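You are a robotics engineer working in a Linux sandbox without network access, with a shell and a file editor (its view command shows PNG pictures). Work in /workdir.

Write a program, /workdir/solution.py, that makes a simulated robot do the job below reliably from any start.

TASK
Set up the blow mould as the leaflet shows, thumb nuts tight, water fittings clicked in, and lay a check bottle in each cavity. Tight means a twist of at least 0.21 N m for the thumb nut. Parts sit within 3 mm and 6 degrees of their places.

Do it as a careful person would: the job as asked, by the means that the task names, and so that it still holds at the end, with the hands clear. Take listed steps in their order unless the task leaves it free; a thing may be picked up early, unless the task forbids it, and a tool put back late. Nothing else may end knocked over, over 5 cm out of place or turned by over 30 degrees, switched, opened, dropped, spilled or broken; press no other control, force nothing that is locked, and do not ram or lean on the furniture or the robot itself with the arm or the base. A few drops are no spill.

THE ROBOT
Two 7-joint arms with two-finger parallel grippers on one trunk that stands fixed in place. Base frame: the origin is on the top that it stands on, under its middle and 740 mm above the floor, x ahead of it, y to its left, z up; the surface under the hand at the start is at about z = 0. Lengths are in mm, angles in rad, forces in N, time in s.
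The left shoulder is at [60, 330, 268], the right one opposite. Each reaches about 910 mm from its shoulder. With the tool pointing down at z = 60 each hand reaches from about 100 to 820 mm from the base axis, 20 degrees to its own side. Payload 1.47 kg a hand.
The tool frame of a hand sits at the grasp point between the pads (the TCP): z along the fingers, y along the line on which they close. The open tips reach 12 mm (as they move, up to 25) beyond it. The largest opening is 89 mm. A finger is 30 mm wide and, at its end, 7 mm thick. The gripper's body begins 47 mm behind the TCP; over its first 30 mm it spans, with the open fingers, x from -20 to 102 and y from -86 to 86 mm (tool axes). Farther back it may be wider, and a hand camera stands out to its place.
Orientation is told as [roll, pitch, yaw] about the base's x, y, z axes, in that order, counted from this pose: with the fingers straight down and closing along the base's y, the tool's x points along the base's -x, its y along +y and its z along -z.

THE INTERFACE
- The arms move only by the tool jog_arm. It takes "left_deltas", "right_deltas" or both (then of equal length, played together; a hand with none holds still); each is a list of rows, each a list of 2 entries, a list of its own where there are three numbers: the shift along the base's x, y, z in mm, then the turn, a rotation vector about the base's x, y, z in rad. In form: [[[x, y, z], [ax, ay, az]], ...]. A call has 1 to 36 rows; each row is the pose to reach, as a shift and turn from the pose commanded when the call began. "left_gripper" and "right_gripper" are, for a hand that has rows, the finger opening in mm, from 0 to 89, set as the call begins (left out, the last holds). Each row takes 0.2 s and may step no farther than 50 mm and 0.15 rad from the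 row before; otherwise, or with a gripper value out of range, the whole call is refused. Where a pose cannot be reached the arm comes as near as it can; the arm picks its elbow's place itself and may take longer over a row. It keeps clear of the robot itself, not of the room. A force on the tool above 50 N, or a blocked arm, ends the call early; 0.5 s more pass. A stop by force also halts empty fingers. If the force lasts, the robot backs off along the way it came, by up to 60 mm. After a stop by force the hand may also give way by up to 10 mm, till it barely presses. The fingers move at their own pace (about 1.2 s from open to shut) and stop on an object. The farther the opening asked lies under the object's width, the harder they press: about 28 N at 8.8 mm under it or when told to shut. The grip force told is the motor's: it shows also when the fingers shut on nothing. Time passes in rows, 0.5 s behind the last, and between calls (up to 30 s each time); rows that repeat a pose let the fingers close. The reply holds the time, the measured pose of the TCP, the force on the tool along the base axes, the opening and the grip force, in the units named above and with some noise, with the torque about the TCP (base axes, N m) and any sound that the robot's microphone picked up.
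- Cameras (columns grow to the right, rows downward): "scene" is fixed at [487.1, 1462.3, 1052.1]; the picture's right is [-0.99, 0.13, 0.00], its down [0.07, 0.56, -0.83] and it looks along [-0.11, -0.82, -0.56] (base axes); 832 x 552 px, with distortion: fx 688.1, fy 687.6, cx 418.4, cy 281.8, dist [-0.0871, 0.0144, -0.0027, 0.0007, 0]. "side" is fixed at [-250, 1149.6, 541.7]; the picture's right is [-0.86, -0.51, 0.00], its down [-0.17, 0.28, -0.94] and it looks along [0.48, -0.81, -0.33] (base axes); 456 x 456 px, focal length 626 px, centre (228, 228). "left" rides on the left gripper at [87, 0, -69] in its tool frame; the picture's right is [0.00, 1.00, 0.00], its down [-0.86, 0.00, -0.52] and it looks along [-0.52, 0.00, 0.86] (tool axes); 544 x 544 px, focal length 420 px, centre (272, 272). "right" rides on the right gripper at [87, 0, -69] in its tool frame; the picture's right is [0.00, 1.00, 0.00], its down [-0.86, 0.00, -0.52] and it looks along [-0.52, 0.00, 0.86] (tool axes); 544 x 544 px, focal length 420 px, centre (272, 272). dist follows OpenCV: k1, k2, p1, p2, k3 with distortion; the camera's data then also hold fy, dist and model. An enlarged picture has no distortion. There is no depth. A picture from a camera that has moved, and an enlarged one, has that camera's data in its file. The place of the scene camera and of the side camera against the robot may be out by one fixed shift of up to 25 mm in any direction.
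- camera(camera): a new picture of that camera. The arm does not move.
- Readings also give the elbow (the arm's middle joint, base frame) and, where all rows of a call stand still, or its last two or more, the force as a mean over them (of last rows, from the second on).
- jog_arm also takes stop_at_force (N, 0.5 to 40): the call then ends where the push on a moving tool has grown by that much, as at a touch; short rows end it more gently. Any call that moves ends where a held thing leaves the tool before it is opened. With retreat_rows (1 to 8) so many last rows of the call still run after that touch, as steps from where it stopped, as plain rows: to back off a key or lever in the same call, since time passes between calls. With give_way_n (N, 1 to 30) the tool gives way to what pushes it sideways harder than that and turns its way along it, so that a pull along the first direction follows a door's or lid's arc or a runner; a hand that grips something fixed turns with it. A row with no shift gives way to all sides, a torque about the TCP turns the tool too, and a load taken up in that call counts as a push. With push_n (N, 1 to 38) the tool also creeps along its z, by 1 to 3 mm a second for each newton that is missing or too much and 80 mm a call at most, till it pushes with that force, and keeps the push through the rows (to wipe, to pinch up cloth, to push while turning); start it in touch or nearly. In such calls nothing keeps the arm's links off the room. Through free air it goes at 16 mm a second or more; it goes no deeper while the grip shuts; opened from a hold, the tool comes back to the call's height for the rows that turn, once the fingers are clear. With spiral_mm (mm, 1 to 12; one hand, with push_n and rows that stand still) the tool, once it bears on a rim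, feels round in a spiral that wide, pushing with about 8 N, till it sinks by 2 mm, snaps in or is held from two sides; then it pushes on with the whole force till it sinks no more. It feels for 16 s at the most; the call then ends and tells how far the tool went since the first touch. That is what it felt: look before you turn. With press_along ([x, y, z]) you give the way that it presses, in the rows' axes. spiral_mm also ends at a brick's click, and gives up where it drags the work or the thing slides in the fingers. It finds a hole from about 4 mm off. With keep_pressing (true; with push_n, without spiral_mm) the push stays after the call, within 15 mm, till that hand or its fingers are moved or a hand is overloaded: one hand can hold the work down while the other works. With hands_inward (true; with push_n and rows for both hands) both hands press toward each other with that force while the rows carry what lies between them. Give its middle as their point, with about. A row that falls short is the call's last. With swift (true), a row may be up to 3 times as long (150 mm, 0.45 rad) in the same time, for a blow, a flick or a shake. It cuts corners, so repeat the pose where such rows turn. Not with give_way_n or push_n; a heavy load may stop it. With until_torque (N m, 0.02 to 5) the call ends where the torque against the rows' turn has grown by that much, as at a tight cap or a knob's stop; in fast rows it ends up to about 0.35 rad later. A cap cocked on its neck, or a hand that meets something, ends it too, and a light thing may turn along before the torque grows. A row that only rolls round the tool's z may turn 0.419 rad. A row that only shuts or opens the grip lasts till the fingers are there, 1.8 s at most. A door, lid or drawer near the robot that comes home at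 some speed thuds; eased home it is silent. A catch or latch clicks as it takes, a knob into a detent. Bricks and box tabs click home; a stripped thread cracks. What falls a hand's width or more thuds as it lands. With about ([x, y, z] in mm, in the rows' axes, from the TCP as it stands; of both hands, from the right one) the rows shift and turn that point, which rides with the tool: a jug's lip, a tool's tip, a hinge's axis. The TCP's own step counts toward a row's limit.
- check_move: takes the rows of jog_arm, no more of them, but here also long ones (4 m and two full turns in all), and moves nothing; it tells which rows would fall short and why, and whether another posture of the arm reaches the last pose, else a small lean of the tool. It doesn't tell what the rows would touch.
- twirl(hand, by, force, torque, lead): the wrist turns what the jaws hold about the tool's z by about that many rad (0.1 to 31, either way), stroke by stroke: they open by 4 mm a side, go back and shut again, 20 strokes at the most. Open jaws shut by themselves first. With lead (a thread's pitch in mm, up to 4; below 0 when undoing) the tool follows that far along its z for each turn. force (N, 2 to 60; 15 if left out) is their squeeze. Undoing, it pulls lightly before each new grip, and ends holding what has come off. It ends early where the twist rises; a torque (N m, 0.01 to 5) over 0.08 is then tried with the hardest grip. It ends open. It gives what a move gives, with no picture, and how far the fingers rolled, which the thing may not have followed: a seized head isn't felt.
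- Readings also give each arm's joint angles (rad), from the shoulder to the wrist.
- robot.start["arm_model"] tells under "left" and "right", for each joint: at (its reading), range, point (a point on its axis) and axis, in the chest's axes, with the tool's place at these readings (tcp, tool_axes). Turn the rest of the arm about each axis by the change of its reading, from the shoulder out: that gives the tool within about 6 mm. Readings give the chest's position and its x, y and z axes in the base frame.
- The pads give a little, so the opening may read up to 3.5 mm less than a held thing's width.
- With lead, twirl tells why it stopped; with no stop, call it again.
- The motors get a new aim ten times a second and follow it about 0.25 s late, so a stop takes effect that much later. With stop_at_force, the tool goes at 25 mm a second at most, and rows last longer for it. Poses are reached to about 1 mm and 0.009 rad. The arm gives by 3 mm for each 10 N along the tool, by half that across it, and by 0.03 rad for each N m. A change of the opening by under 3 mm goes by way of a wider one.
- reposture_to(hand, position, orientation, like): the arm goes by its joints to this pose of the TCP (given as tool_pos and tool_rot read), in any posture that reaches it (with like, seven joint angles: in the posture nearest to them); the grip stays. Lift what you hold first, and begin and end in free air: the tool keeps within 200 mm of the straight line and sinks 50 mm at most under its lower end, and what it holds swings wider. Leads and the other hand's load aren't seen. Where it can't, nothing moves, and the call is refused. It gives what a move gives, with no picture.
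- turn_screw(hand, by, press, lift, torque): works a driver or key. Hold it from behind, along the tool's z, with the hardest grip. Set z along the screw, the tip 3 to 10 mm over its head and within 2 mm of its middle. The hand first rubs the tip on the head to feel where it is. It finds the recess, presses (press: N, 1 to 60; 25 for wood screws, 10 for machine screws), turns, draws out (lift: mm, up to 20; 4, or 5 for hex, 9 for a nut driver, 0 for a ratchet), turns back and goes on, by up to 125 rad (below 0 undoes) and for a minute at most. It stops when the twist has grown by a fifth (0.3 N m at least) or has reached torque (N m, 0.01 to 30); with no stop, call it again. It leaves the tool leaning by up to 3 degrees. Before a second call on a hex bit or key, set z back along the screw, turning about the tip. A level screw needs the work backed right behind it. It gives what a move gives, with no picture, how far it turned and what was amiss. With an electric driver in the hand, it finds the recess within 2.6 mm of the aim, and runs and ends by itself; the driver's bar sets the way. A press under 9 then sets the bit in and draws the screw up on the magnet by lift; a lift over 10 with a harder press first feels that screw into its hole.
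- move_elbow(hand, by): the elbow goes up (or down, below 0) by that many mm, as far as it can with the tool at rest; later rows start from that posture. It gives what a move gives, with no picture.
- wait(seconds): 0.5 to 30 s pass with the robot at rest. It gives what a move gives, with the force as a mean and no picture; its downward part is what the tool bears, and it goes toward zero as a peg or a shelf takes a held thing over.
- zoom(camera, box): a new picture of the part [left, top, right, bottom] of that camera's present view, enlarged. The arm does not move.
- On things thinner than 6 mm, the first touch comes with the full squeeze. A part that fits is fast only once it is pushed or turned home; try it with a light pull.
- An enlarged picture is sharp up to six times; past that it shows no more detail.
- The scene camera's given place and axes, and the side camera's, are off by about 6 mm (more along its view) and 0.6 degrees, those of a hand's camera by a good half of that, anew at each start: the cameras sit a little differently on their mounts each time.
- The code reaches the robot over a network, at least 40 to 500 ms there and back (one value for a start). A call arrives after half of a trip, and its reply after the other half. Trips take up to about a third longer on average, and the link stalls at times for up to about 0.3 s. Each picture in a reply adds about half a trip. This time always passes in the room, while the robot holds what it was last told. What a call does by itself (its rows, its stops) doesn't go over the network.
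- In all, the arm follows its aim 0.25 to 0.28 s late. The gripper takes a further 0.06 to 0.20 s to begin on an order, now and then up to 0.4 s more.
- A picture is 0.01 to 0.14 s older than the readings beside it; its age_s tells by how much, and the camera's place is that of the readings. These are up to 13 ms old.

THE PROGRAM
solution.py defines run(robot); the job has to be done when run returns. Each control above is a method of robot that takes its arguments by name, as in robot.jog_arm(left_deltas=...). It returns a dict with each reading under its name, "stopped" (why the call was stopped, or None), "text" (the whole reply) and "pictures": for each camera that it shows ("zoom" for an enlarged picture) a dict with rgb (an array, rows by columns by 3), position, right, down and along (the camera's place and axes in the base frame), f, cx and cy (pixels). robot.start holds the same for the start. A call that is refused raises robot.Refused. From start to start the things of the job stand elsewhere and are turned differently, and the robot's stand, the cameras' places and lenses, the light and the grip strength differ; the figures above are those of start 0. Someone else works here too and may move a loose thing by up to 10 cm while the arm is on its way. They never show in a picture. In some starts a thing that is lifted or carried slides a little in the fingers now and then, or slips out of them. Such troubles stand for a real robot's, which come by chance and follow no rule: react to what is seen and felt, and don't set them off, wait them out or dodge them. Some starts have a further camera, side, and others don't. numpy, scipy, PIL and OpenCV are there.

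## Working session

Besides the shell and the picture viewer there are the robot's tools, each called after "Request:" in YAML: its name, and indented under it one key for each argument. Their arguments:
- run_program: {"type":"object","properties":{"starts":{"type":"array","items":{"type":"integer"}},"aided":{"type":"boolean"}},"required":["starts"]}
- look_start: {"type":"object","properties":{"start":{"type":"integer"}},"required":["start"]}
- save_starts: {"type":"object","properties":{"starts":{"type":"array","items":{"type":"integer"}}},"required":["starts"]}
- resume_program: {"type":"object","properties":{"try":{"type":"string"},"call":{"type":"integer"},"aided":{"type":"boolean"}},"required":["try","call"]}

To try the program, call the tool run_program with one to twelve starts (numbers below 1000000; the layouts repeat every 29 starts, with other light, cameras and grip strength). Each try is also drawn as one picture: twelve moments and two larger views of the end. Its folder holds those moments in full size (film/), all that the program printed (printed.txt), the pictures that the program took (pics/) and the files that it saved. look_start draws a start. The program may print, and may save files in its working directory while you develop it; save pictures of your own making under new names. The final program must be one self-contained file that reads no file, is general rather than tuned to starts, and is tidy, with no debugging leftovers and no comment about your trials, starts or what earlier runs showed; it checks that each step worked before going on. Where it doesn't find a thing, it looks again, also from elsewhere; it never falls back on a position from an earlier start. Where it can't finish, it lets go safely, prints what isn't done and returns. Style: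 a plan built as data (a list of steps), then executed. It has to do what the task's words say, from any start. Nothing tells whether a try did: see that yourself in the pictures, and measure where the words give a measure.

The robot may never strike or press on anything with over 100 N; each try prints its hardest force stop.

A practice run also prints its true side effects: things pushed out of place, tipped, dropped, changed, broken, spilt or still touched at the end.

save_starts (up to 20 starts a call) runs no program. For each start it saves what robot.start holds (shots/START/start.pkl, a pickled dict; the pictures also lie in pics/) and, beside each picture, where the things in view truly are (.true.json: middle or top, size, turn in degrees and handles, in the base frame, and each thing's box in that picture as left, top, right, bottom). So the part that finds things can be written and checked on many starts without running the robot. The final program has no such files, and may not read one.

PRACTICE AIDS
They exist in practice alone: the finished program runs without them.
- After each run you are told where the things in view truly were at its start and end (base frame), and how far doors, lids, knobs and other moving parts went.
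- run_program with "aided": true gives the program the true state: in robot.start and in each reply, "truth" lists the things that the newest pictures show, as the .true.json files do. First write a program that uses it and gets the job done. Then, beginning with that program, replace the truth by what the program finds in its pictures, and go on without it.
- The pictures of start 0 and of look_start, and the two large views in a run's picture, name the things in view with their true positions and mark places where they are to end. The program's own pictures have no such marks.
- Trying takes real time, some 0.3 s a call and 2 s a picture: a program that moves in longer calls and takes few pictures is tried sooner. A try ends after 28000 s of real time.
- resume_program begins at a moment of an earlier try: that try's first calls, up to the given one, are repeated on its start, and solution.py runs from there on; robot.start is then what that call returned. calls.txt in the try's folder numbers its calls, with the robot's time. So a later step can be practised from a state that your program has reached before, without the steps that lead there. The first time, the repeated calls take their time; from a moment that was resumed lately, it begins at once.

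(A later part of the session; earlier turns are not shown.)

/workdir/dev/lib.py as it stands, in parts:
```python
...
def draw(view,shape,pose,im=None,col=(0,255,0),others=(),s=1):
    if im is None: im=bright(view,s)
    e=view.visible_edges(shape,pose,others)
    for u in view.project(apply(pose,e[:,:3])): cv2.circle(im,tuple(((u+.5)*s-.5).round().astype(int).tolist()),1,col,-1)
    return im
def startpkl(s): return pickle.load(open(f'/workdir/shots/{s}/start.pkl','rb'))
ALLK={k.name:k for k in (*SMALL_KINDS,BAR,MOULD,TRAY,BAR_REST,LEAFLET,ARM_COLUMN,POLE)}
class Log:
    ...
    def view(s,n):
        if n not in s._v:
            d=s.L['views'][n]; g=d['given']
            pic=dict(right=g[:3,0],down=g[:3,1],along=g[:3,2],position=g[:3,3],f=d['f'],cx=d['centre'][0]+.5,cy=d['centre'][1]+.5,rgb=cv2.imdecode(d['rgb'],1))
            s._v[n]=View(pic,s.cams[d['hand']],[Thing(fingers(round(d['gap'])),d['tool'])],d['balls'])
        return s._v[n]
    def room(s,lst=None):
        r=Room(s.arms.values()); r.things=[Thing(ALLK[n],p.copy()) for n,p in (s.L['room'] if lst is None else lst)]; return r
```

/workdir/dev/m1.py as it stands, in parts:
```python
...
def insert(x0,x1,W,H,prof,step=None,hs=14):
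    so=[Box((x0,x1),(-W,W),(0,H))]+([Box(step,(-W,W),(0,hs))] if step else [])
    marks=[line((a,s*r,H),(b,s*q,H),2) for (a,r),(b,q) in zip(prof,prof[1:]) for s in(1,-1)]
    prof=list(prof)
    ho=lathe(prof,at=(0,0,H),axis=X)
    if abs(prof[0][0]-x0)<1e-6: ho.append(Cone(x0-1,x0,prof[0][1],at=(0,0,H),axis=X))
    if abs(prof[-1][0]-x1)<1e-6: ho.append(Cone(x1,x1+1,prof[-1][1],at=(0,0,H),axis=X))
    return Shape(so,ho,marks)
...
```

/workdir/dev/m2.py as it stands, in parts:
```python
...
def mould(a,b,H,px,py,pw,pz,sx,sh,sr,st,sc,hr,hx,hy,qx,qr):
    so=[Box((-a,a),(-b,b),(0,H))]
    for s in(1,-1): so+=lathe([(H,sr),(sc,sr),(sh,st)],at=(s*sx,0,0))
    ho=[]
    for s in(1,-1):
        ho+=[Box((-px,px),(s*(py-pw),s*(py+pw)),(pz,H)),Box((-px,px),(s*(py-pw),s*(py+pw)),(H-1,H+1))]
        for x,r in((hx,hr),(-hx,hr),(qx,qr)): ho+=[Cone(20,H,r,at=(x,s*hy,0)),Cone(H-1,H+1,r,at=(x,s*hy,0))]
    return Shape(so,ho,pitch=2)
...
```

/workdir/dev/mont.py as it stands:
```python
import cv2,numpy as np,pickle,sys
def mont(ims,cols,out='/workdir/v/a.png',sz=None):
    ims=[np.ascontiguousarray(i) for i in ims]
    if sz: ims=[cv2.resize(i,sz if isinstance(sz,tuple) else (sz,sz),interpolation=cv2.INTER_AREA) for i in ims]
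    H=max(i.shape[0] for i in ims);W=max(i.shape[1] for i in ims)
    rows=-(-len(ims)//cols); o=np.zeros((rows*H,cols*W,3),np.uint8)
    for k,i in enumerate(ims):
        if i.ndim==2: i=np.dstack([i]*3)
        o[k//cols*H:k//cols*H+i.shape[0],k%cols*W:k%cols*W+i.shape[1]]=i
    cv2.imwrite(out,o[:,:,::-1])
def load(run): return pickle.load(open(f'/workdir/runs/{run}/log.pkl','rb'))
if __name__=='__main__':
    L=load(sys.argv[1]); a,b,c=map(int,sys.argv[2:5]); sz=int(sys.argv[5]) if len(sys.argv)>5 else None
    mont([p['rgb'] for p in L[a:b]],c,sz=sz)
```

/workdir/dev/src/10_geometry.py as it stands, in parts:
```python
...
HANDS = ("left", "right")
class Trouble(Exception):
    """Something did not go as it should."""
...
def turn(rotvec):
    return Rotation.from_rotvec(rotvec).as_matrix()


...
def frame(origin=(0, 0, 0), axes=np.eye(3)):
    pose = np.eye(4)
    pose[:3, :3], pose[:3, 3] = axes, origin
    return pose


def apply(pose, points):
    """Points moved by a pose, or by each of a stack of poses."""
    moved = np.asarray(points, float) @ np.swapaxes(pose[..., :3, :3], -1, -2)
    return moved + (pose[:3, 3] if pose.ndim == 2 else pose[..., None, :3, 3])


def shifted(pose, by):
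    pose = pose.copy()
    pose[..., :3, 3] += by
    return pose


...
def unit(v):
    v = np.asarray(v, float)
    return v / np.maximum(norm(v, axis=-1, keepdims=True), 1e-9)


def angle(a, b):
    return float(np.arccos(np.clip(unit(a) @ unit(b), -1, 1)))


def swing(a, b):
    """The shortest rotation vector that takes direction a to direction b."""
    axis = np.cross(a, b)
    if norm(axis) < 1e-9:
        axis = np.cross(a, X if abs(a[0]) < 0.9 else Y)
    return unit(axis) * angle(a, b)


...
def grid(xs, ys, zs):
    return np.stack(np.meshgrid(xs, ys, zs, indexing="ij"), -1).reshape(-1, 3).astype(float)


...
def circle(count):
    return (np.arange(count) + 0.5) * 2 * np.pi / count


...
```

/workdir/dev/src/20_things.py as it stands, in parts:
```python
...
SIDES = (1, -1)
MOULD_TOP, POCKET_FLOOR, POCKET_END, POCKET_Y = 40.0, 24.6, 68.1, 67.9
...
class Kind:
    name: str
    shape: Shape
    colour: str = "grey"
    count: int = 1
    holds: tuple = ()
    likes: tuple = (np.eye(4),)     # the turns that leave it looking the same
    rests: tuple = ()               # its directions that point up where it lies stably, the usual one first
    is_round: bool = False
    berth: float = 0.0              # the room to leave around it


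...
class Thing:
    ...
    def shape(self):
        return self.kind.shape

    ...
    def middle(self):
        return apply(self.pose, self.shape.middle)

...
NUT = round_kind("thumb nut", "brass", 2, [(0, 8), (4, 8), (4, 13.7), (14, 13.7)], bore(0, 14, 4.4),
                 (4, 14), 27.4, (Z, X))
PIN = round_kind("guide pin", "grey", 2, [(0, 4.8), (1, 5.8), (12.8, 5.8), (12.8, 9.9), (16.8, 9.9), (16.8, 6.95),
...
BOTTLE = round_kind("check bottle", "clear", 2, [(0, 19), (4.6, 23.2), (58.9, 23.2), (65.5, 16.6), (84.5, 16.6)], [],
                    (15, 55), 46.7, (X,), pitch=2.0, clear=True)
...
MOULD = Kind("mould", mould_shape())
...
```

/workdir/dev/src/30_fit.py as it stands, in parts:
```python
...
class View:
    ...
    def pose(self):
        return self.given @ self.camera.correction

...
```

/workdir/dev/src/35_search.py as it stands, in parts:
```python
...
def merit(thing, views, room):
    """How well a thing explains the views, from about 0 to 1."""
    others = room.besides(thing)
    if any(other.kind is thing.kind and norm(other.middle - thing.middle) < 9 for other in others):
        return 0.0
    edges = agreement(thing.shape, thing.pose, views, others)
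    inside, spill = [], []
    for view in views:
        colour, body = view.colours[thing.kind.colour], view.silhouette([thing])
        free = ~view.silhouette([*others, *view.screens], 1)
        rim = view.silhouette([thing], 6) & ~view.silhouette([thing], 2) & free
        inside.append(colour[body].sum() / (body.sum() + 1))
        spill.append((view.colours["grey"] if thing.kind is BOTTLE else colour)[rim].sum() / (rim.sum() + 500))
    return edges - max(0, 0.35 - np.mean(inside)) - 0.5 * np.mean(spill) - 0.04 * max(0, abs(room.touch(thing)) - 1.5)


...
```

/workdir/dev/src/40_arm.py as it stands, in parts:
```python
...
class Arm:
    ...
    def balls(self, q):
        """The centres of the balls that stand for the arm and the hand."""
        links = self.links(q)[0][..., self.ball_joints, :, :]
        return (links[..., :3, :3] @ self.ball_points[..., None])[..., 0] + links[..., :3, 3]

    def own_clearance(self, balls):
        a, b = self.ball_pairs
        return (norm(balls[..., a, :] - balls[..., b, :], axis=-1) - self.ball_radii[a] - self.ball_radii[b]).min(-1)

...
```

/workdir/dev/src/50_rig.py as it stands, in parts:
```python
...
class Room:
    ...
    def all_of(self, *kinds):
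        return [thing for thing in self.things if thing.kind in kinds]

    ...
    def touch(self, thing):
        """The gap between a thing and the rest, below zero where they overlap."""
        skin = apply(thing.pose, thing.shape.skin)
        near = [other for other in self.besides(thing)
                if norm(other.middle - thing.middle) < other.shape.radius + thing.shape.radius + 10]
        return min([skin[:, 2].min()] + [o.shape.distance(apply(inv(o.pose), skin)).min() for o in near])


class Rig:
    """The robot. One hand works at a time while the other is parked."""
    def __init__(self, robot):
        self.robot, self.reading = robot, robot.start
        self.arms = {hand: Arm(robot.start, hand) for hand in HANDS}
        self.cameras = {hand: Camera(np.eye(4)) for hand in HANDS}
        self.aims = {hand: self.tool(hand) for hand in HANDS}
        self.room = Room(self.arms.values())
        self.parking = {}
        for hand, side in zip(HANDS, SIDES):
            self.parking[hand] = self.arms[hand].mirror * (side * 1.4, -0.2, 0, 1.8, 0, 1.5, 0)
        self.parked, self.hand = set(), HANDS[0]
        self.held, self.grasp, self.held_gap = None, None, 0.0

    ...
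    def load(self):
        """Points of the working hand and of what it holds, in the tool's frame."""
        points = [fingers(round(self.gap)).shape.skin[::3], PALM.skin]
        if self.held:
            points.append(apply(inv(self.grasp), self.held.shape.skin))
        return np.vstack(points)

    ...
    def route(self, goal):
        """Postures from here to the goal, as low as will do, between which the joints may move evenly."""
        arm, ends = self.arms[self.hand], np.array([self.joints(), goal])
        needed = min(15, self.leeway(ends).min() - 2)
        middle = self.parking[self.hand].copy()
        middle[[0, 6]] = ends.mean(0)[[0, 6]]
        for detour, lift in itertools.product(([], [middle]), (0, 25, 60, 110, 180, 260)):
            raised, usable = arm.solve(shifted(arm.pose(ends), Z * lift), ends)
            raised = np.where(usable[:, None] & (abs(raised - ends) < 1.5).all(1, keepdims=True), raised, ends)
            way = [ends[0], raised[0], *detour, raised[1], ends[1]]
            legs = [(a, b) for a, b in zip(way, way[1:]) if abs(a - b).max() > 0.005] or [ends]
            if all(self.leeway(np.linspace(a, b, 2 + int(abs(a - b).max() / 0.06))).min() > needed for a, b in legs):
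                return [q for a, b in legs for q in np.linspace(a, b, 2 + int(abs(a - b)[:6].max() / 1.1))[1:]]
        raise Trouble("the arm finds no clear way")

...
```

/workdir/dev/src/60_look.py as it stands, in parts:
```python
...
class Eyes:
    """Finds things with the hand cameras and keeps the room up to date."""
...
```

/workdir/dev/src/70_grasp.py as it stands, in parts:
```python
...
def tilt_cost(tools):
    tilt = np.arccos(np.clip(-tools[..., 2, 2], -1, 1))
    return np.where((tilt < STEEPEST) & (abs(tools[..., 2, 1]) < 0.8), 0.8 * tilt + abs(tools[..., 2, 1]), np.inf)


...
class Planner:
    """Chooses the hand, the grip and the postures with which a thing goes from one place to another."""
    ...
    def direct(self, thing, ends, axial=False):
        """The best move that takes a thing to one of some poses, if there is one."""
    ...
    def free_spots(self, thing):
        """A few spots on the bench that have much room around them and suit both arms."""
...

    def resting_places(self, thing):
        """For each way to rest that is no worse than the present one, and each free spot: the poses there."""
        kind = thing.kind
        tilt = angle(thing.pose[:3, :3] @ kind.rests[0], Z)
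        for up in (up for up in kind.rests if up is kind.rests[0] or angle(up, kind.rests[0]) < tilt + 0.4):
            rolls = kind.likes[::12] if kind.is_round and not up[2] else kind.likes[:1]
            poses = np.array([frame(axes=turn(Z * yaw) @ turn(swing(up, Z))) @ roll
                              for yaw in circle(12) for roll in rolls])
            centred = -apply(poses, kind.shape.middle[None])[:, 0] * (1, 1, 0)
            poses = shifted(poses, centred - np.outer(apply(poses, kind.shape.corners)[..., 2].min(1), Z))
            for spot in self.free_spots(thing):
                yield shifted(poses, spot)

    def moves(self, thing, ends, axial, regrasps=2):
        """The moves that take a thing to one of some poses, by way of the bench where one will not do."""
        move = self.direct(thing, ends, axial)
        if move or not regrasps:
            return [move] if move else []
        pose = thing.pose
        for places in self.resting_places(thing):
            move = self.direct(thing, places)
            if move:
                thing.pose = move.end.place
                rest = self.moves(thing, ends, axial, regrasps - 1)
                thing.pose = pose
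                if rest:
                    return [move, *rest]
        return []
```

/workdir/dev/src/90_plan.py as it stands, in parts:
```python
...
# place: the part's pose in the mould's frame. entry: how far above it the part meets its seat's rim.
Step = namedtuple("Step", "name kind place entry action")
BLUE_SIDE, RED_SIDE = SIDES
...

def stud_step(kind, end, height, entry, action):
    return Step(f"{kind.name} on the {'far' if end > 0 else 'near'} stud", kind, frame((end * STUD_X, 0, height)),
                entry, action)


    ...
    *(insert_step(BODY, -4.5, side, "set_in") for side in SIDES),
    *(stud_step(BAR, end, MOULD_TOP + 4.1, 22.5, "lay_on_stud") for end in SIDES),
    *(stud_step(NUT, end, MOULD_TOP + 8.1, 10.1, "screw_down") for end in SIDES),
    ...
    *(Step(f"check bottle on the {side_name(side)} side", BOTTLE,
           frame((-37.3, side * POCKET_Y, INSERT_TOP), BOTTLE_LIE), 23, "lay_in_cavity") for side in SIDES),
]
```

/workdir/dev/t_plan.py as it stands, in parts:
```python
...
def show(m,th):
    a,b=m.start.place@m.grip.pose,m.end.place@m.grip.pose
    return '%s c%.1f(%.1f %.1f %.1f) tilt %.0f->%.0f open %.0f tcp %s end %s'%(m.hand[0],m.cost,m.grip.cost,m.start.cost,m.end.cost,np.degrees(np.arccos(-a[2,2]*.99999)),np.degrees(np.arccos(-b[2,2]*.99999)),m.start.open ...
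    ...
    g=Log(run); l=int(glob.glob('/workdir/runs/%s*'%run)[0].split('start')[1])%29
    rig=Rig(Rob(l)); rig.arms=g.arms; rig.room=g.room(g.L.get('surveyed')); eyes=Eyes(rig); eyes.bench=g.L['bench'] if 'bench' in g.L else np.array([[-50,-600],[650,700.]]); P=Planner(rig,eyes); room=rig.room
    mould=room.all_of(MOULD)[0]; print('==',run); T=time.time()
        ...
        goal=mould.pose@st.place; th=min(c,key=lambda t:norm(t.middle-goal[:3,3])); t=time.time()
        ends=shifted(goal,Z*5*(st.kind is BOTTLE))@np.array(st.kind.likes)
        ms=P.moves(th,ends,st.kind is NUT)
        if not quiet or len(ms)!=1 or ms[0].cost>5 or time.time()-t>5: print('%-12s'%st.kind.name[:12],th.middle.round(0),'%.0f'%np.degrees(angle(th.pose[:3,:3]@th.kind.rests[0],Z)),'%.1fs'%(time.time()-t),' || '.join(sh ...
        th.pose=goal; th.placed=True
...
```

```bash
cd /workdir; timeout 560 python3 dev/t_plan.py q 020_start3 020_start7 020_start19 022_start4 022_start5
```

```text
== 020_start3
body insert  [ 103. -231.   19.] 0 5.8s r c5.1(1.5 2.6 0.8) tilt 30->30 open 14 tcp [ 5.  0. 28.] end [ 301. -183.   25.]
thumb nut    [ 163. -653.   13.] 89 23.3s NONE
blue water f [  50. -547.   18.] 0 5.1s r c2.6(1.1 0.6 0.9) tilt 15->15 open 14 tcp [ 2.  0. 18.] end [ 226. -123.   29.]
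guide bush   [ 369. -439.   10.] 93 14.0s r c3.3(1.6 1.4 0.3) tilt 3->0 open 6 tcp [-5.  0. 15.] end [337.  41.  10.] || r c5.0(2.1 0.3 2.7) tilt 0->90 open 14 tcp [-6.  0. 36.] end [ 278. -122.   27.]
check bottle [ 384. -528.   42.] 7 8.6s r c3.3(1.3 0.2 1.8) tilt 0->0 open 14 tcp [-4.  0. 35.] end [ 268. -183.   68.]
check bottle [ 377. -608.   42.] 0 8.6s r c3.7(1.3 0.2 2.2) tilt 0->0 open 14 tcp [-4.  0. 35.] end [ 268. -318.   68.]
   88s
== 020_start7
thumb nut    [ 450. -194.   13.] 52 3.6s l c3.9(2.7 0.4 0.9) tilt 7->45 open 14 tcp [-11.   0.  15.] end [400. 139.   0.] || l c2.1(1.8 0.1 0.1) tilt 0->0 open 14 tcp [0. 0. 5.] end [ 374. -150.   48.]
check bottle [ 384. -420.   42.] 0 8.6s r c3.2(1.3 0.2 1.7) tilt 0->0 open 14 tcp [-4.  0. 35.] end [269. -82.  68.]
check bottle [ 384. -500.   42.] 0 7.8s r c3.4(1.3 0.2 1.9) tilt 0->0 open 14 tcp [-4.  0. 35.] end [ 269. -218.   68.]
   40s
== 020_start19
guide pin    [  67. -455.   29.] 0 8.2s r c2.4(0.8 1.0 0.6) tilt 30->30 open 14 tcp [-6.  0. 27.] end [ 278. -278.   27.]
check bottle [ 384. -420.   42.] 0 9.3s r c3.2(1.3 0.2 1.7) tilt 0->0 open 14 tcp [-4.  0. 35.] end [269. -82.  68.]
check bottle [ 384. -500.   42.] 0 8.5s r c3.4(1.3 0.2 1.9) tilt 0->0 open 14 tcp [-4.  0. 35.] end [ 269. -218.   68.]
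   50s
== 022_start4
thumb nut    [ 181. -290.   10.] 33 7.5s NONE
guide bush   [ 247. -189.   11.] 71 9.7s l c5.1(1.6 2.5 1.0) tilt 17->60 open 14 tcp [-2.  0. 20.] end [440. 269.   0.] || l c1.3(1.1 0.1 0.2) tilt 0->0 open 14 tcp [ 0.  0. 18.] end [ 334. -128.   27.]
check bottle [ 387. -271.   41.] 0 7.6s l c3.0(1.3 0.1 1.6) tilt 0->0 open 14 tcp [ 4.  0. 35.] end [269.  68.  68.]
check bottle [ 388. -352.   41.] 4 6.9s l c3.4(1.3 0.6 1.6) tilt 15->0 open 14 tcp [ 4.  0. 35.] end [269. -68.  68.]
   55s
== 022_start5
thumb nut    [ 163. -222.    7.] 0 4.2s l c4.8(2.0 1.6 1.1) tilt 15->15 open 14 tcp [6. 0. 6.] end [440. 218.   0.] || l c2.1(1.8 0.1 0.1) tilt 0->0 open 14 tcp [0. 0. 5.] end [372. -50.  48.]
thumb nut    [ 152. -364.    7.] 1 5.4s r c5.8(2.9 1.6 1.0) tilt 29->30 open 14 tcp [ 6.  0. 11.] end [440. 218.   0.] || l c2.1(1.8 0.1 0.1) tilt 0->0 open 14 tcp [0. 0. 5.] end [236. -50.  48.]
guide bush   [ 468. -252.   10.] 91 2.2s r c5.3(2.5 1.2 1.6) tilt 16->75 open 14 tcp [-4.  0. 33.] end [ 332. -178.   27.]
check bottle [ 386. -345.   42.] 0 9.3s l c3.5(1.3 0.6 1.6) tilt 15->0 open 14 tcp [ 4.  0. 35.] end [267.  18.  68.]
check bottle [ 385. -425.   42.] 6 8.7s r c3.5(1.3 0.2 1.8) tilt 0->0 open 14 tcp [-4.  0. 35.] end [ 267. -118.   68.]
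   53s
```

```bash
cd /workdir; cat > dev/t_show.py <<'E'
exec(open('/workdir/dev/lib.py').read())
ims=[]
for a in sys.argv[2:]:
    run=a; g=Log(run)
    for k,d in enumerate(g.L['ident']):
        if d['got'] and d['got'][0].endswith(sys.argv[1]):
            kind=ALLK[d['got'][0]]; tilt=angle(d['got'][1][:3,:3]@kind.rests[0],Z)
            if tilt>0.2 and len(d['views'])>2:
                print(run,k,d['got'][1][:3,3],d['got'][1][:3,2])
                for n in d['views']: ims.append(cv2.resize(draw(g.view(n),kind.shape,d['got'][1]),(360,360)))
while len(ims)%3: ims.append(ims[0]*0)
cv2.imwrite('v/a.png',np.vstack([np.hstack(ims[i:i+3]) for i in range(0,len(ims),3)])[...,::-1])
E
python3 dev/t_show.py nut 019 022_start4 022_start14 022_start27 020_start3; python3 - <<'E'
import json,glob
for l in (0,3,4,14,16,21,22,27):
    for f in sorted(glob.glob(f'/workdir/shots/{l}/pics/*scene*.true.json')+glob.glob(f'/workdir/shots/{l}/*scene*.true.json'))[:1]:
        d=json.load(open(f))
        d=d if isinstance(d,list) else d.get('things',d)
        print(l,[{k:v for k,v in t.items() if k!='box'} for t in d if 'nut' in t.get('name','')])
E
```

```text
022_start4 8 [ 185.28 -290.08    4.4 ] [-0.55 -0.    0.84]
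022_start27 8 [280.29 -27.86   2.33] [-0.01 -0.23  0.97]
0 [{'name': 'thumb nut', 'centre': [133.0, -208.0, 7.0], 'size': [28.0, 28.0, 14.0], 'yaw': -129.0, 'tilt': 0, 'foot_top_z': [0.0, 14.0]}]
3 [{'name': 'thumb nut', 'centre': [329.0, -691.0, 7.0], 'size': [28.0, 28.0, 14.0], 'yaw': 126.0, 'tilt': 0, 'foot_top_z': [0.0, 14.0]}]
4 [{'name': 'thumb nut', 'centre': [180.0, -291.0, 10.0], 'size': [28.0, 28.0, 14.0], 'yaw': 71.0, 'tilt': 32, 'foot_top_z': [-6.0, 26.0]}]
14 [{'name': 'thumb nut', 'centre': [193.0, -527.0, 7.0], 'size': [28.0, 28.0, 14.0], 'yaw': -54.0, 'tilt': 0, 'foot_top_z': [0.0, 14.0]}]
16 [{'name': 'thumb nut', 'centre': [466.0, -168.0, 7.0], 'size': [28.0, 28.0, 14.0], 'yaw': 46.0, 'tilt': 0, 'foot_top_z': [0.0, 14.0]}]
21 [{'name': 'thumb nut', 'centre': [457.0, -154.0, 7.0], 'size': [28.0, 28.0, 14.0], 'yaw': 101.0, 'tilt': 0, 'foot_top_z': [0.0, 14.0]}]
22 [{'name': 'thumb nut', 'centre': [218.0, -397.0, 7.0], 'size': [28.0, 28.0, 14.0], 'yaw': 75.0, 'tilt': 0, 'foot_top_z': [0.0, 14.0]}]
27 [{'name': 'thumb nut', 'centre': [281.0, -30.0, 9.0], 'size': [28.0, 28.0, 14.0], 'yaw': 162.0, 'tilt': 14, 'foot_top_z': [-2.0, 20.0]}]
```

View /workdir/v/a.png

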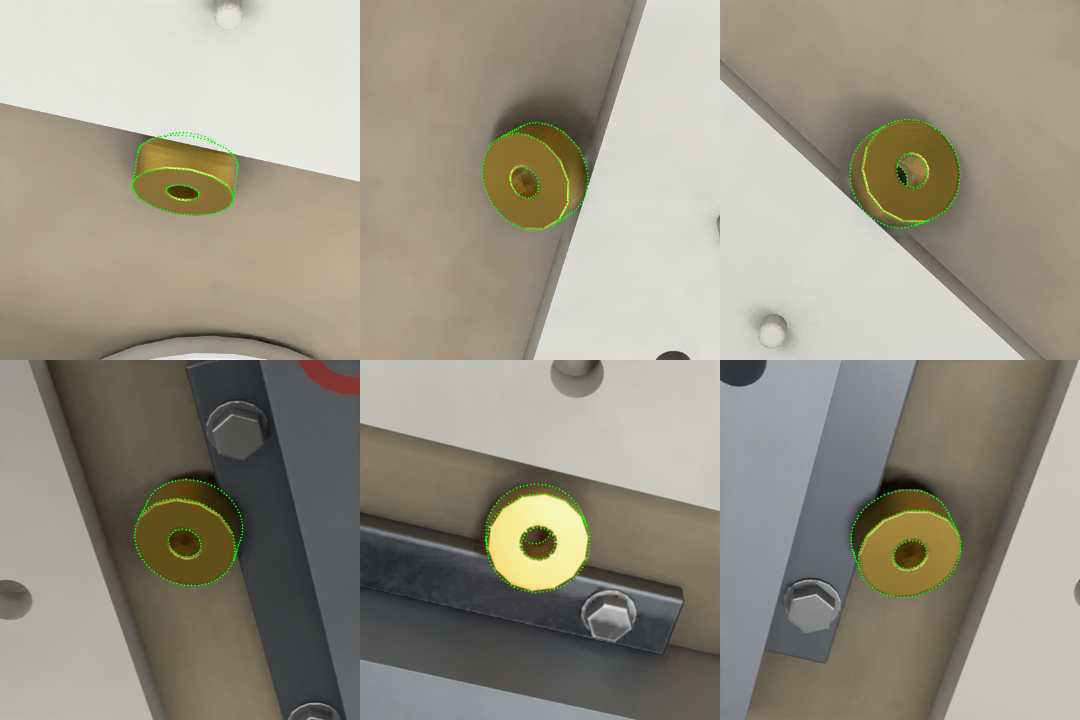

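```bash
cd /workdir; cat > /tmp/a.py <<'E'
exec(open('/workdir/dev/lib.py').read())
class Rob:
    def __init__(s,l): s.start=startpkl(l)
rig=Rig(Rob(4))
for h,a in rig.arms.items():
    print(h,a.limits.T,a.base,a.mirror)
    for q in ((-1.4,-0.2,0,1.8,0,1.5,0),(0.7,-0.2,-2.1,1.8,0,1.5,0),(1.0,0.15,-2.4,1.5,0,1.5,0),(0.5,0.0,-2.0,1.6,0,1.5,0)):
        s=1 if h=='left' else -1
        q=np.array(q)*(-s,1,-s,1,1,1,1)*a.mirror
        print(q,a.pose(q)[:3,3],a.pose(q)[:3,2],a.own_clearance(a.balls(q))); print(a.balls(q)[a.ball_joints<4].round().astype(int).tolist())
E
python3 /tmp/a.py
```

```text
left [[-3.05 -2.02 -3.05 -0.05 -3.05 -1.66 -3.05]
 [ 3.05  2.06  3.05  3.16  3.05  3.11  3.05]] [ 59.9 330.1   0. ] [-1.  1. -1.  1. -1.  1. -1.]
[-1.4 -0.2  0.   1.8 -0.   1.5 -0. ] [131.9  748.   389.71] [ 0.01  0.04 -1.  ] 60.09703115894345
[[60, 330, 268], [91, 325, 268], [122, 319, 268], [154, 314, 268], [154, 314, 268], [148, 309, 298], [142, 304, 329], [142, 304, 329], [113, 302, 361], [83, 300, 394], [54, 298, 427], [53, 293, 456], [55, 303, 493], [57, 313, 529], [59, 323, 565], [-15, 336, 566], [8, 363, 585], [32, 389, 603], [56, 416, 621], [79, 443, 640]]
[ 0.7 -0.2 -2.1  1.8 -0.   1.5 -0. ] [132.69 764.94 258.19] [ 0.12 -0.28 -0.95] 60.097031158943224
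[[60, 330, 268], [40, 306, 268], [19, 282, 268], [-1, 257, 268], [-1, 257, 268], [-3, 265, 298], [-4, 273, 329], [-4, 273, 329], [9, 299, 361], [22, 325, 394], [35, 351, 427], [31, 355, 456], [29, 376, 487], [27, 397, 519], [25, 418, 550], [-48, 431, 538], [-26, 462, 549], [-4, 493, 561], [19, 524, 573], [41, 556, 584]]
[ 1.    0.15 -2.4   1.5  -0.    1.5  -0.  ] [159.83 797.75 482.08] [-0.06  0.26 -0.96] 60.09703115894351
[[60, 330, 268], [33, 313, 268], [7, 296, 268], [-20, 279, 268], [-20, 279, 268], [-13, 278, 299], [-7, 276, 329], [-7, 276, 329], [20, 288, 362], [46, 299, 395], [73, 310, 428], [75, 306, 458], [81, 319, 493], [87, 331, 528], [93, 344, 563], [19, 357, 572], [44, 378, 594], [69, 400, 616], [94, 422, 639], [119, 444, 661]]
[ 0.5  0.  -2.   1.6 -0.   1.5 -0. ] [ 94.07 812.09 385.06] [ 0.    0.04 -1.  ] 60.09703115894334
[[60, 330, 268], [45, 302, 268], [30, 275, 268], [14, 247, 268], [14, 247, 268], [17, 251, 299], [19, 256, 330], [19, 256, 330], [33, 280, 363], [46, 305, 397], [60, 330, 430], [60, 330, 460], [61, 347, 494], [62, 365, 527], [64, 382, 561], [-11, 388, 562], [10, 416, 580], [31, 445, 598], [51, 474, 617], [72, 503, 635]]
right [[-3.05 -2.02 -3.05 -0.05 -3.05 -1.66 -3.05]
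 [ 3.05  2.06  3.05  3.16  3.05  3.11  3.05]] [  59.9 -329.9    0. ] [1. 1. 1. 1. 1. 1. 1.]
[-1.4 -0.2  0.   1.8  0.   1.5  0. ] [ 131.98 -747.81  389.71] [ 0.01 -0.04 -1.  ] 60.1120379249021
[[60, -330, 268], [91, -325, 268], [122, -319, 268], [154, -314, 268], [154, -314, 268], [148, -309, 298], [142, -303, 329], [142, -303, 329], [113, -302, 361], [83, -300, 394], [54, -298, 427], [53, -292, 456], [55, -302, 493], [57, -313, 529], [59, -323, 565], [-15, -336, 566], [8, -363, 585], [32, -389, 603], [56, -416, 621], [79, -443, 640]]
[ 0.7 -0.2 -2.1  1.8  0.   1.5  0. ] [ 132.76 -764.91  258.21] [ 0.12  0.28 -0.95] 60.112037924902125
[[60, -330, 268], [40, -306, 268], [19, -281, 268], [-1, -257, 268], [-1, -257, 268], [-3, -265, 298], [-4, -273, 329], [-4, -273, 329], [9, -299, 361], [22, -325, 394], [35, -351, 427], [31, -354, 456], [29, -376, 487], [27, -397, 519], [25, -418, 550], [-48, -431, 538], [-26, -462, 549], [-4, -493, 561], [19, -524, 573], [41, -556, 584]]
[ 1.    0.15 -2.4   1.5   0.    1.5   0.  ] [ 159.94 -797.71  482.13] [-0.06 -0.26 -0.96] 60.11203792490207
[[60, -330, 268], [33, -313, 268], [7, -296, 268], [-20, -279, 268], [-20, -279, 268], [-13, -277, 299], [-7, -276, 329], [-7, -276, 329], [20, -287, 362], [46, -298, 395], [73, -310, 428], [75, -306, 458], [81, -319, 493], [87, -331, 528], [93, -344, 563], [19, -356, 572], [44, -378, 594], [69, -400, 616], [94, -422, 639], [119, -444, 661]]
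[ 0.5  0.  -2.   1.6  0.   1.5  0. ] [  94.12 -812.05  385.09] [ 0.   -0.04 -1.  ] 60.112037924902125
[[60, -330, 268], [45, -302, 268], [30, -274, 268], [14, -247, 268], [14, -247, 268], [17, -251, 299], [19, -255, 330], [19, -255, 330], [33, -280, 363], [46, -305, 397], [60, -330, 430], [60, -330, 460], [61, -347, 494], [62, -365, 527], [64, -382, 561], [-11, -388, 562], [10, -416, 580], [31, -445, 598], [51, -474, 617], [72, -503, 635]]
```

```bash
cd /workdir; python3 - <<'E'
import re
def sub(p,old,new):
    s=open(p).read(); assert s.count(old)==1,(p,old,s.count(old)); open(p,'w').write(s.replace(old,new))
p='dev/src/50_rig.py'
sub(p,'''        self.parking = {}
        for hand, side in zip(HANDS, SIDES):
            self.parking[hand] = self.arms[hand].mirror * (side * 1.4, -0.2, 0, 1.8, 0, 1.5, 0)
''','''        self.parking = {hand: self.arms[hand].mirror * (-0.7 * side, -0.2, 2.1 * side, 1.4, 0, 1.6, 0)
                        for hand, side in zip(HANDS, SIDES)}
''')
sub(p,'''        middle = self.parking[self.hand].copy()
        middle[[0, 6]] = ends.mean(0)[[0, 6]]
''','''        middle = ends.mean(0)
        middle[[1, 3, 4, 5]] = -0.2, 1.7, 0, 1.5
''')
p='dev/src/20_things.py'
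sub(p,'(4, 14), 27.4, (Z, X))','(4, 14), 27.4, (Z, unit(Z + X), X))')
sub(p,"# its directions that point up where it lies stably, the usual one first","# its directions that may point up where it is let go, the usual one first")
p='dev/src/70_grasp.py'
s=open(p).read()
s=s[:s.index("    def moves(self")]+'''    def by_way_of_bench(self, thing):
        """A move that sets a thing down where and how it is easier to take."""
        for places in self.resting_places(thing):
            move = self.direct(thing, places)
            if move:
                return move
        raise Trouble(f"no hand gets hold of the {thing.kind.name}")
'''
s=s.replace("0.8 * tilt + abs","1.1 * tilt + abs")
open(p,'w').write(s)
p='dev/src/90_plan.py'
s=open(p).read()
s=s.replace('''Step = namedtuple("Step", "name kind place entry action")''','''# drop: how far above it the part may be let go.
Step = namedtuple("Step", "name kind place entry action drop", defaults=[0])''')
s=s.replace('''def stud_step(kind, end, height, entry, action):''','''def stud_step(kind, end, height, entry, action, drop=0):''').replace('''                entry, action)''','''                entry, action, drop)''')
s=s.replace('''22.5, "lay_on_stud")''','''22.5, "lay_on_stud", 3)''').replace('''23, "lay_in_cavity")''','''23, "lay_in_cavity", 6)''')
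open(p,'w').write(s)
p='dev/t_plan.py'
s=open(p).read()
s=s.replace('''        ends=shifted(goal,Z*5*(st.kind is BOTTLE))@np.array(st.kind.likes)
        ms=P.moves(th,ends,st.kind is NUT)
''','''        ends=shifted(goal,Z*st.drop)@np.array(st.kind.likes); ms=[]; p0=th.pose
        for _ in range(3):
            m=P.direct(th,ends,st.kind is NUT)
            if m: ms.append(m); break
            try: m=P.by_way_of_bench(th)
            except Trouble: ms=[]; break
            ms.append(m); th.pose=m.end.place
            if st.kind is NUT and .5<th.pose[2,2]<.9: th.pose=frame(th.pose[:3,3]*(1,1,0))
        th.pose=p0
''').replace("or time.time()-t>5","or time.time()-t>15")
open(p,'w').write(s)
E
(timeout 570 python3 dev/t_plan.py q 020_start3 022_start4 022_start14 022_start18 022_start27 > /tmp/p1 2>&1 &  timeout 570 python3 dev/t_plan.py q 019 022_start5 022_start11 022_start25 022_start26 020_start7 >/tmp/p2 2>&1; wait); cat /tmp/p1 /tmp/p2
```

```text
== 020_start3
thumb nut    [ 163. -653.   13.] 89 5.8s r c3.4(2.0 0.4 1.1) tilt 1->45 open 14 tcp [-6.  0. 18.] end [325.  36.   7.] || l c2.4(1.8 0.2 0.1) tilt 0->0 open 14 tcp [0. 0. 5.] end [ 237. -251.   48.]
guide bush   [ 369. -439.   10.] 93 14.5s r c3.6(1.6 1.5 0.3) tilt 3->0 open 6 tcp [-5.  0. 15.] end [337.  41.  10.] || l c5.2(2.1 0.3 2.9) tilt 0->90 open 14 tcp [-6.  0. 36.] end [ 278. -122.   27.]
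   65s
== 022_start4
thumb nut    [ 181. -290.   10.] 33 10.7s l c5.1(2.4 1.7 0.7) tilt 42->30 open 14 tcp [-11.   0.  19.] end [444. 272.   7.] || l c2.4(1.8 0.1 0.1) tilt 0->0 open 14 tcp [0. 0. 5.] end [238.  -0.  48.]
guide bush   [ 247. -189.   11.] 71 9.9s l c5.5(1.6 2.6 1.3) tilt 17->60 open 14 tcp [-2.  0. 20.] end [440. 269.   0.] || l c1.3(1.1 0.1 0.2) tilt 0->0 open 14 tcp [ 0.  0. 18.] end [ 334. -128.   27.]
   51s
== 022_start14
thumb nut    [ 152. -302.    2.] 0 2.3s l c7.4(3.1 3.0 1.0) tilt 45->45 open 14 tcp [-11.   0.  17.] end [440. 219.   0.] || r c2.3(1.8 0.2 0.2) tilt 0->0 open 14 tcp [0. 0. 5.] end [375. -50.  48.]
   35s
== 022_start18
body insert  [ 72. 468.  19.] 0 21.6s l c5.1(1.3 2.5 1.3) tilt 30->30 open 14 tcp [-3.  0. 26.] end [300. 318.  25.]
guide pin    [385.  74.   9.] 95 13.6s l c5.5(2.7 2.3 0.5) tilt 18->15 open 6 tcp [-0.  0. 34.] end [ 327. -272.   10.] || l c4.8(1.4 0.5 2.9) tilt 0->90 open 14 tcp [-5.  0. 40.] end [333. 378.  27.]
   76s
== 022_start27
base insert  [165. 417.  19.] 0 17.4s l c3.7(1.1 1.0 1.6) tilt 30->30 open 14 tcp [ 6.  0. 26.] end [255. 218.  25.]
   54s
== 019
thumb nut    [ 292. -128.    8.] 21 5.4s l c5.8(2.3 2.3 0.9) tilt 11->15 open 6 tcp [-1.  0.  7.] end [460. 299.   0.] || l c2.4(1.8 0.1 0.1) tilt 0->0 open 14 tcp [0. 0. 5.] end [373.  50.  48.]
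   35s
== 022_start5
thumb nut    [ 152. -364.    7.] 1 5.3s l c6.0(3.0 2.1 0.8) tilt 14->15 open 14 tcp [-4.  0.  7.] end [440. 218.   0.] || l c2.1(1.8 0.1 0.1) tilt 0->0 open 14 tcp [0. 0. 5.] end [236. -50.  48.]
red water fi [ 311. -240.   11.] 72 4.6s r c5.3(2.4 0.6 2.2) tilt 3->75 open 14 tcp [-4.  0. 33.] end [ 224. -178.   29.]
guide bush   [ 468. -252.   10.] 91 2.2s r c5.8(2.5 1.3 2.0) tilt 16->75 open 14 tcp [-4.  0. 33.] end [ 332. -178.   27.]
   40s
== 022_start11
blue water f [ 355. -338.    9.] 89 13.4s r c2.9(2.0 0.7 0.2) tilt 1->0 open 6 tcp [-4.  0. 17.] end [417. 132.   9.] || r c5.2(2.1 0.2 3.0) tilt 0->90 open 14 tcp [-4.  0. 35.] end [225. -21.  29.]
   48s
== 022_start25
blue water f [ 160. -367.    9.] 91 12.1s r c6.2(2.4 2.1 1.4) tilt 29->30 open 14 tcp [-2.  0. 31.] end [453. 208.   9.] || l c5.9(2.1 0.5 3.4) tilt 0->90 open 14 tcp [-4.  0. 35.] end [224.  78.  29.]
red water fi [ 106. -442.    8.] 91 3.6s r c8.0(3.4 3.4 0.8) tilt 61->30 open 14 tcp [-9.  0. 24.] end [ 224. -178.   29.]
   40s
== 022_start26
   0s
== 020_start7
thumb nut    [ 450. -194.   13.] 52 3.5s l c4.2(2.7 0.4 1.1) tilt 7->45 open 14 tcp [-11.   0.  15.] end [400. 139.   0.] || l c2.1(1.8 0.1 0.1) tilt 0->0 open 14 tcp [0. 0. 5.] end [ 374. -150.   48.]
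   36s
```

```bash
cd /workdir; python3 dev/t_id.py 022_start14:8 2>&1 | tail -5; grep -n "nut" runs/022_start14/printed.txt | head; cat dev/t_id.py; sed -n 1,40p runs/015_start0/calls.txt | cut -c1-220; grep -n -i "twirl" runs/01[45]_start0/calls.txt | head
```

```text
022_start14:8 [ 197.6  -523.32   15.38] ('thumb nut', array([ 193.91, -527.33,    9.48]), array([-0., -0.,  1.]), 'merit 0.67 agree 0.71 touch 2.5') 8.5s
7:  identify#6 ['nut', 'bush'] [ 155. -304.   15.] -> thumb nut [ 151.9 -301.9    2.2] tilt 0 merit 0.69 0.4s
8:  identify#7 ['nut', 'bush'] [ 198. -523.   15.] -> thumb nut [ 194.6 -526.9    9.8] tilt 0 merit 0.64 4.5s
9:  identify#8 ['nut', 'bush'] [ 198. -523.   15.] -> thumb nut [ 193.9 -527.3    9.5] tilt 0 merit 0.69 11.1s
exec(open('/workdir/dev/lib.py').read())
ims=[]
for a in sys.argv[1:]:
    run,k=a.split(':'); g=Log(run); d=g.L['ident'][int(k)]; room=g.room(d['room']); V=[g.view(i) for i in d['views']]
    t=time.time(); th=identify([ALLK[n] for n in d['kinds']],d['point'],V,room)
    print(a,d['point'],th and (th.kind.name,th.middle,th.pose[:3,2],'merit %.2f agree %.2f touch %.1f'%(merit(th,V,room),agreement(th.shape,th.pose,V,room.things),room.touch(th))),'%.1fs'%(time.time()-t))
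    for v in V: ims.append(draw(v,th.shape,th.pose,others=room.things) if th else bright(v))
mont(ims,4,sz=420)
1 6.8 s reposture_to
2 12.2 s reposture_to
3 13.4 s jog_arm
4 15.0 s jog_arm
5 17.4 s jog_arm
6 18.5 s jog_arm
7 20.6 s jog_arm
8 21.9 s wait
9 23.7 s jog_arm
10 24.8 s wait
11 25.1 s camera
12 30.3 s reposture_to
13 31.6 s jog_arm
14 32.8 s jog_arm
15 33.0 s camera
16 36.5 s jog_arm
17 37.6 s wait
18 39.0 s jog_arm
19 40.6 s jog_arm
20 40.8 s camera
21 43.8 s reposture_to
22 45.2 s jog_arm
23 46.8 s jog_arm
24 49.2 s jog_arm
25 50.2 s jog_arm
26 52.3 s jog_arm
27 53.6 s wait
28 55.4 s jog_arm
29 56.6 s wait
30 56.9 s camera
31 60.1 s reposture_to
32 61.5 s jog_arm
33 62.5 s jog_arm
34 62.8 s camera
35 65.9 s jog_arm
36 67.2 s wait
37 68.5 s jog_arm
38 70.1 s jog_arm
39 70.3 s camera
40 74.8 s reposture_to
runs/014_start0/calls.txt:171:171 286.4 s twirl
runs/014_start0/calls.txt:173:173 289.1 s twirl
runs/014_start0/calls.txt:175:175 291.8 s twirl
runs/015_start0/calls.txt:171:171 285.7 s twirl
runs/015_start0/calls.txt:173:173 288.4 s twirl
runs/015_start0/calls.txt:175:175 291.1 s twirl
```

```bash
cd /workdir; python3 dev/t_id.py 022_start14:6 022_start14:8 2>&1 | tail -5
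```

```text
022_start14:6 [ 155.08 -303.93   15.38] ('thumb nut', array([ 151.85, -301.92,    2.21]), array([-0., -0.,  1.]), 'merit 0.70 agree 0.83 touch -4.8') 0.5s
022_start14:8 [ 197.6  -523.32   15.38] ('thumb nut', array([ 193.91, -527.33,    9.48]), array([-0., -0.,  1.]), 'merit 0.67 agree 0.71 touch 2.5') 8.8s
```

View /workdir/v/a.png

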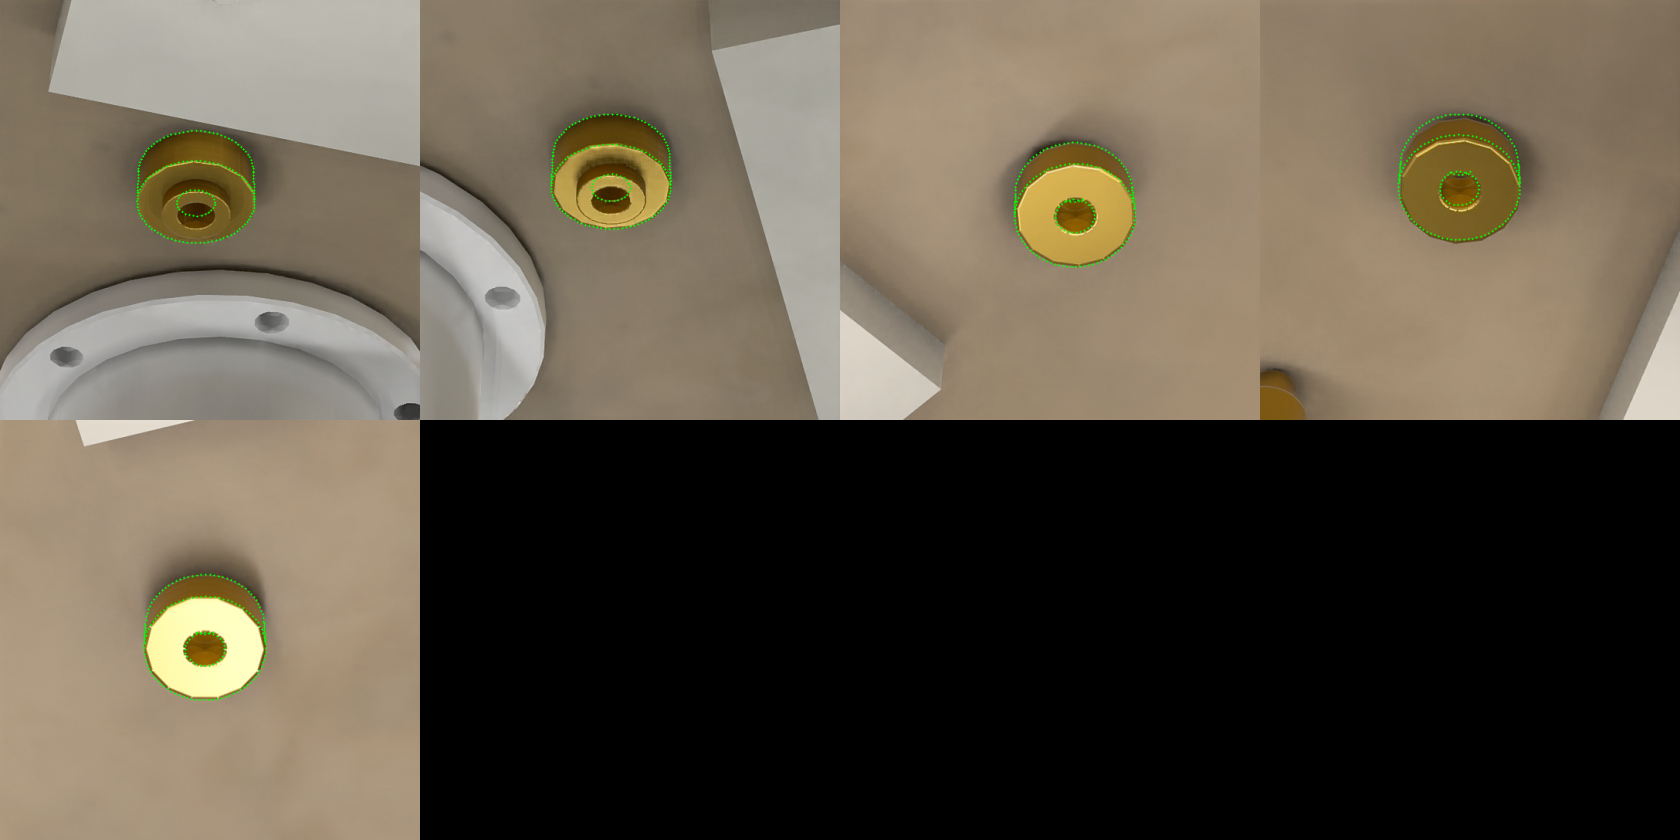

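```bash
cd /workdir; cat > dev/ed.py <<'E'
def sub(p,old,new):
    import glob
    if '/' not in p: p=glob.glob('/workdir/dev/src/%s*'%p)[0]
    s=open(p).read(); assert s.count(old)==1,(p,old,s.count(old)); open(p,'w').write(s.replace(old,new))
def cut(p,a,b,new):
    import glob
    if '/' not in p: p=glob.glob('/workdir/dev/src/%s*'%p)[0]
    s=open(p).read(); assert s.count(a)==1,(a,s.count(a)); i=s.index(a); j=len(s) if b is None else s.index(b,i+1); open(p,'w').write(s[:i]+new+s[j:])
E
python3 - <<'E'
import sys; sys.path.insert(0,'dev')
from ed import *
sub('35','''    return edges - max(0, 0.35 - np.mean(inside)) - 0.5 * np.mean(spill) - 0.04 * max(0, abs(room.touch(thing)) - 1.5)
''','''    gap = room.touch(thing)
    unreal = 0.04 * max(0, gap - 1.5) + 0.09 * max(0, -gap - 1.5)
    return edges - max(0, 0.35 - np.mean(inside)) - 0.5 * np.mean(spill) - unreal
''')
sub('20','(Z, unit(Z + X), X))','(Z, unit(Z + X), X, -Z))')
E
python3 dev/t_id.py 022_start14:6 2>&1 | tail -5
cat > /tmp/a.py <<'E'
import sys; sys.argv=['','q']
exec(open('/workdir/dev/t_plan.py').read())
g=Log('022_start14'); rig=Rig(Rob(14)); rig.arms=g.arms; rig.room=room=g.room(); eyes=Eyes(rig); eyes.bench=np.array([[-50,-650],[650,550.]]); P=Planner(rig,eyes)
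th=room.all_of(NUT)[0]; th.pose=frame((152,-302,14),turn(X*np.pi)); goal=room.all_of(MOULD)[0].pose@PLAN[8].place
for i in range(4):
    t=time.time(); m=P.direct(th,goal@np.array(NUT.likes),True)
    if m: print(show(m,th)); break
    m=P.by_way_of_bench(th); print(show(m,th),m.end.place[:3,2],time.time()-t); th.pose=m.end.place
    if .5<th.pose[2,2]<.9: th.pose=frame(th.pose[:3,3]*(1,1,0))
E
python3 /tmp/a.py
```

```text
022_start14:6 [ 155.08 -303.93   15.38] ('thumb nut', array([ 151.89, -301.93,    6.25]), array([ 0.01,  0.  , -1.  ]), 'merit 0.89 agree 0.89 touch -0.8') 3.0s
l c7.6(3.1 2.4 2.1) tilt 45->45 open 14 tcp [11.  0.  1.] end [300. 410.  14.] [ 0. -0. -1.] 8.62812089920044
l c4.5(2.2 1.1 1.1) tilt 0->0 open 14 tcp [-0.  0. 11.] end [300. 410.  14.] [ 0. -0. -1.] 5.762663841247559
l c4.5(2.2 1.1 1.1) tilt 0->0 open 14 tcp [-0.  0. 11.] end [300. 410.  14.] [ 0. -0. -1.] 5.898526906967163
l c4.5(2.2 1.1 1.1) tilt 0->0 open 14 tcp [-0.  0. 11.] end [300. 410.  14.] [ 0. -0. -1.] 6.311744451522827
```

```bash
cd /workdir; python3 - <<'E'
import sys; sys.path.insert(0,'dev')
from ed import *
cut('70','    def resting_places','    def by_way_of_bench','''    def resting_places(self, thing):
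        """For each way to rest that is no worse than the present one, and each free spot: the poses there."""
        kind = thing.kind
        tilt = angle(thing.pose[:3, :3] @ kind.rests[0], Z)
        ledges = apply(self.eyes.mould.pose, grid([75, -55], [125, -125], [MOULD_TOP]))
        for up in kind.rests:
            gain, is_usual = tilt - angle(up, kind.rests[0]), up is kind.rests[0]
            rolls = kind.likes[::12] if kind.is_round and abs(up[2]) < 1 else kind.likes[:1]
            poses = np.array([frame(axes=turn(Z * yaw) @ turn(swing(up, Z))) @ roll
                              for yaw in circle(12) + np.pi / 12 for roll in rolls])
            centred = -apply(poses, kind.shape.middle[None])[:, 0] * (1, 1, 0)
            poses = shifted(poses, centred - np.outer(apply(poses, kind.shape.corners)[..., 2].min(1), Z))
            if is_usual or gain > -0.4:
                yield from (shifted(poses, spot) for spot in self.free_spots(thing))
            if not is_usual and gain > 1:     # the mould's edge leaves room for a hand that lies level
                yield from (shifted(poses, spot) for spot in ledges)

''')
E
sed -i 's/P=Planner(rig,eyes)$/eyes.mould=room.all_of(MOULD)[0]; P=Planner(rig,eyes)/' /tmp/a.py; sed -i 's/P=Planner(rig,eyes); room=rig.room/P=Planner(rig,eyes); room=rig.room; eyes.mould=room.all_of(MOULD)[0]/' dev/t_plan.py
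sed -i 's/range(4)/range(5)/; s/^th=room.all_of(NUT)/for t,st in zip([*room.all_of(BASE),*room.all_of(NECK),*room.all_of(BODY),*room.all_of(BAR)],PLAN): t.pose=eyes.mould.pose@st.place\nth=room.all_of(NUT)/' /tmp/a.py; python3 /tmp/a.py; python3 - <<'E'
exec(open('/workdir/dev/lib.py').read())
g=Log('019')
print([(i,d['got'][0],d['views']) for i,d in enumerate(g.L['ident']) if d['got'] and 'nut' in d['got'][0]] if g.L['ident'] else g.L.keys())
E
```

```text
l c7.5(3.1 2.4 2.0) tilt 45->45 open 14 tcp [11.  0.  1.] end [440. 230.  14.] [-0. -0. -1.] 21.612107753753662
l c5.9(2.7 0.6 2.5) tilt 0->90 open 14 tcp [12.  0. 11.] end [385.  81.  54.] [-0.5  -0.87  0.  ] 7.651002883911133
l c3.3(1.9 1.3 0.1) tilt 45->0 open 14 tcp [-2.  0. -1.] end [436. 228.   7.] [0.61 0.35 0.71] 12.153803586959839
l c2.0(1.8 0.1 0.1) tilt 0->0 open 14 tcp [0. 0. 5.] end [375. -50.  48.]
[(6, 'thumb nut', [25, 26]), (7, 'thumb nut', [27, 28])]
```

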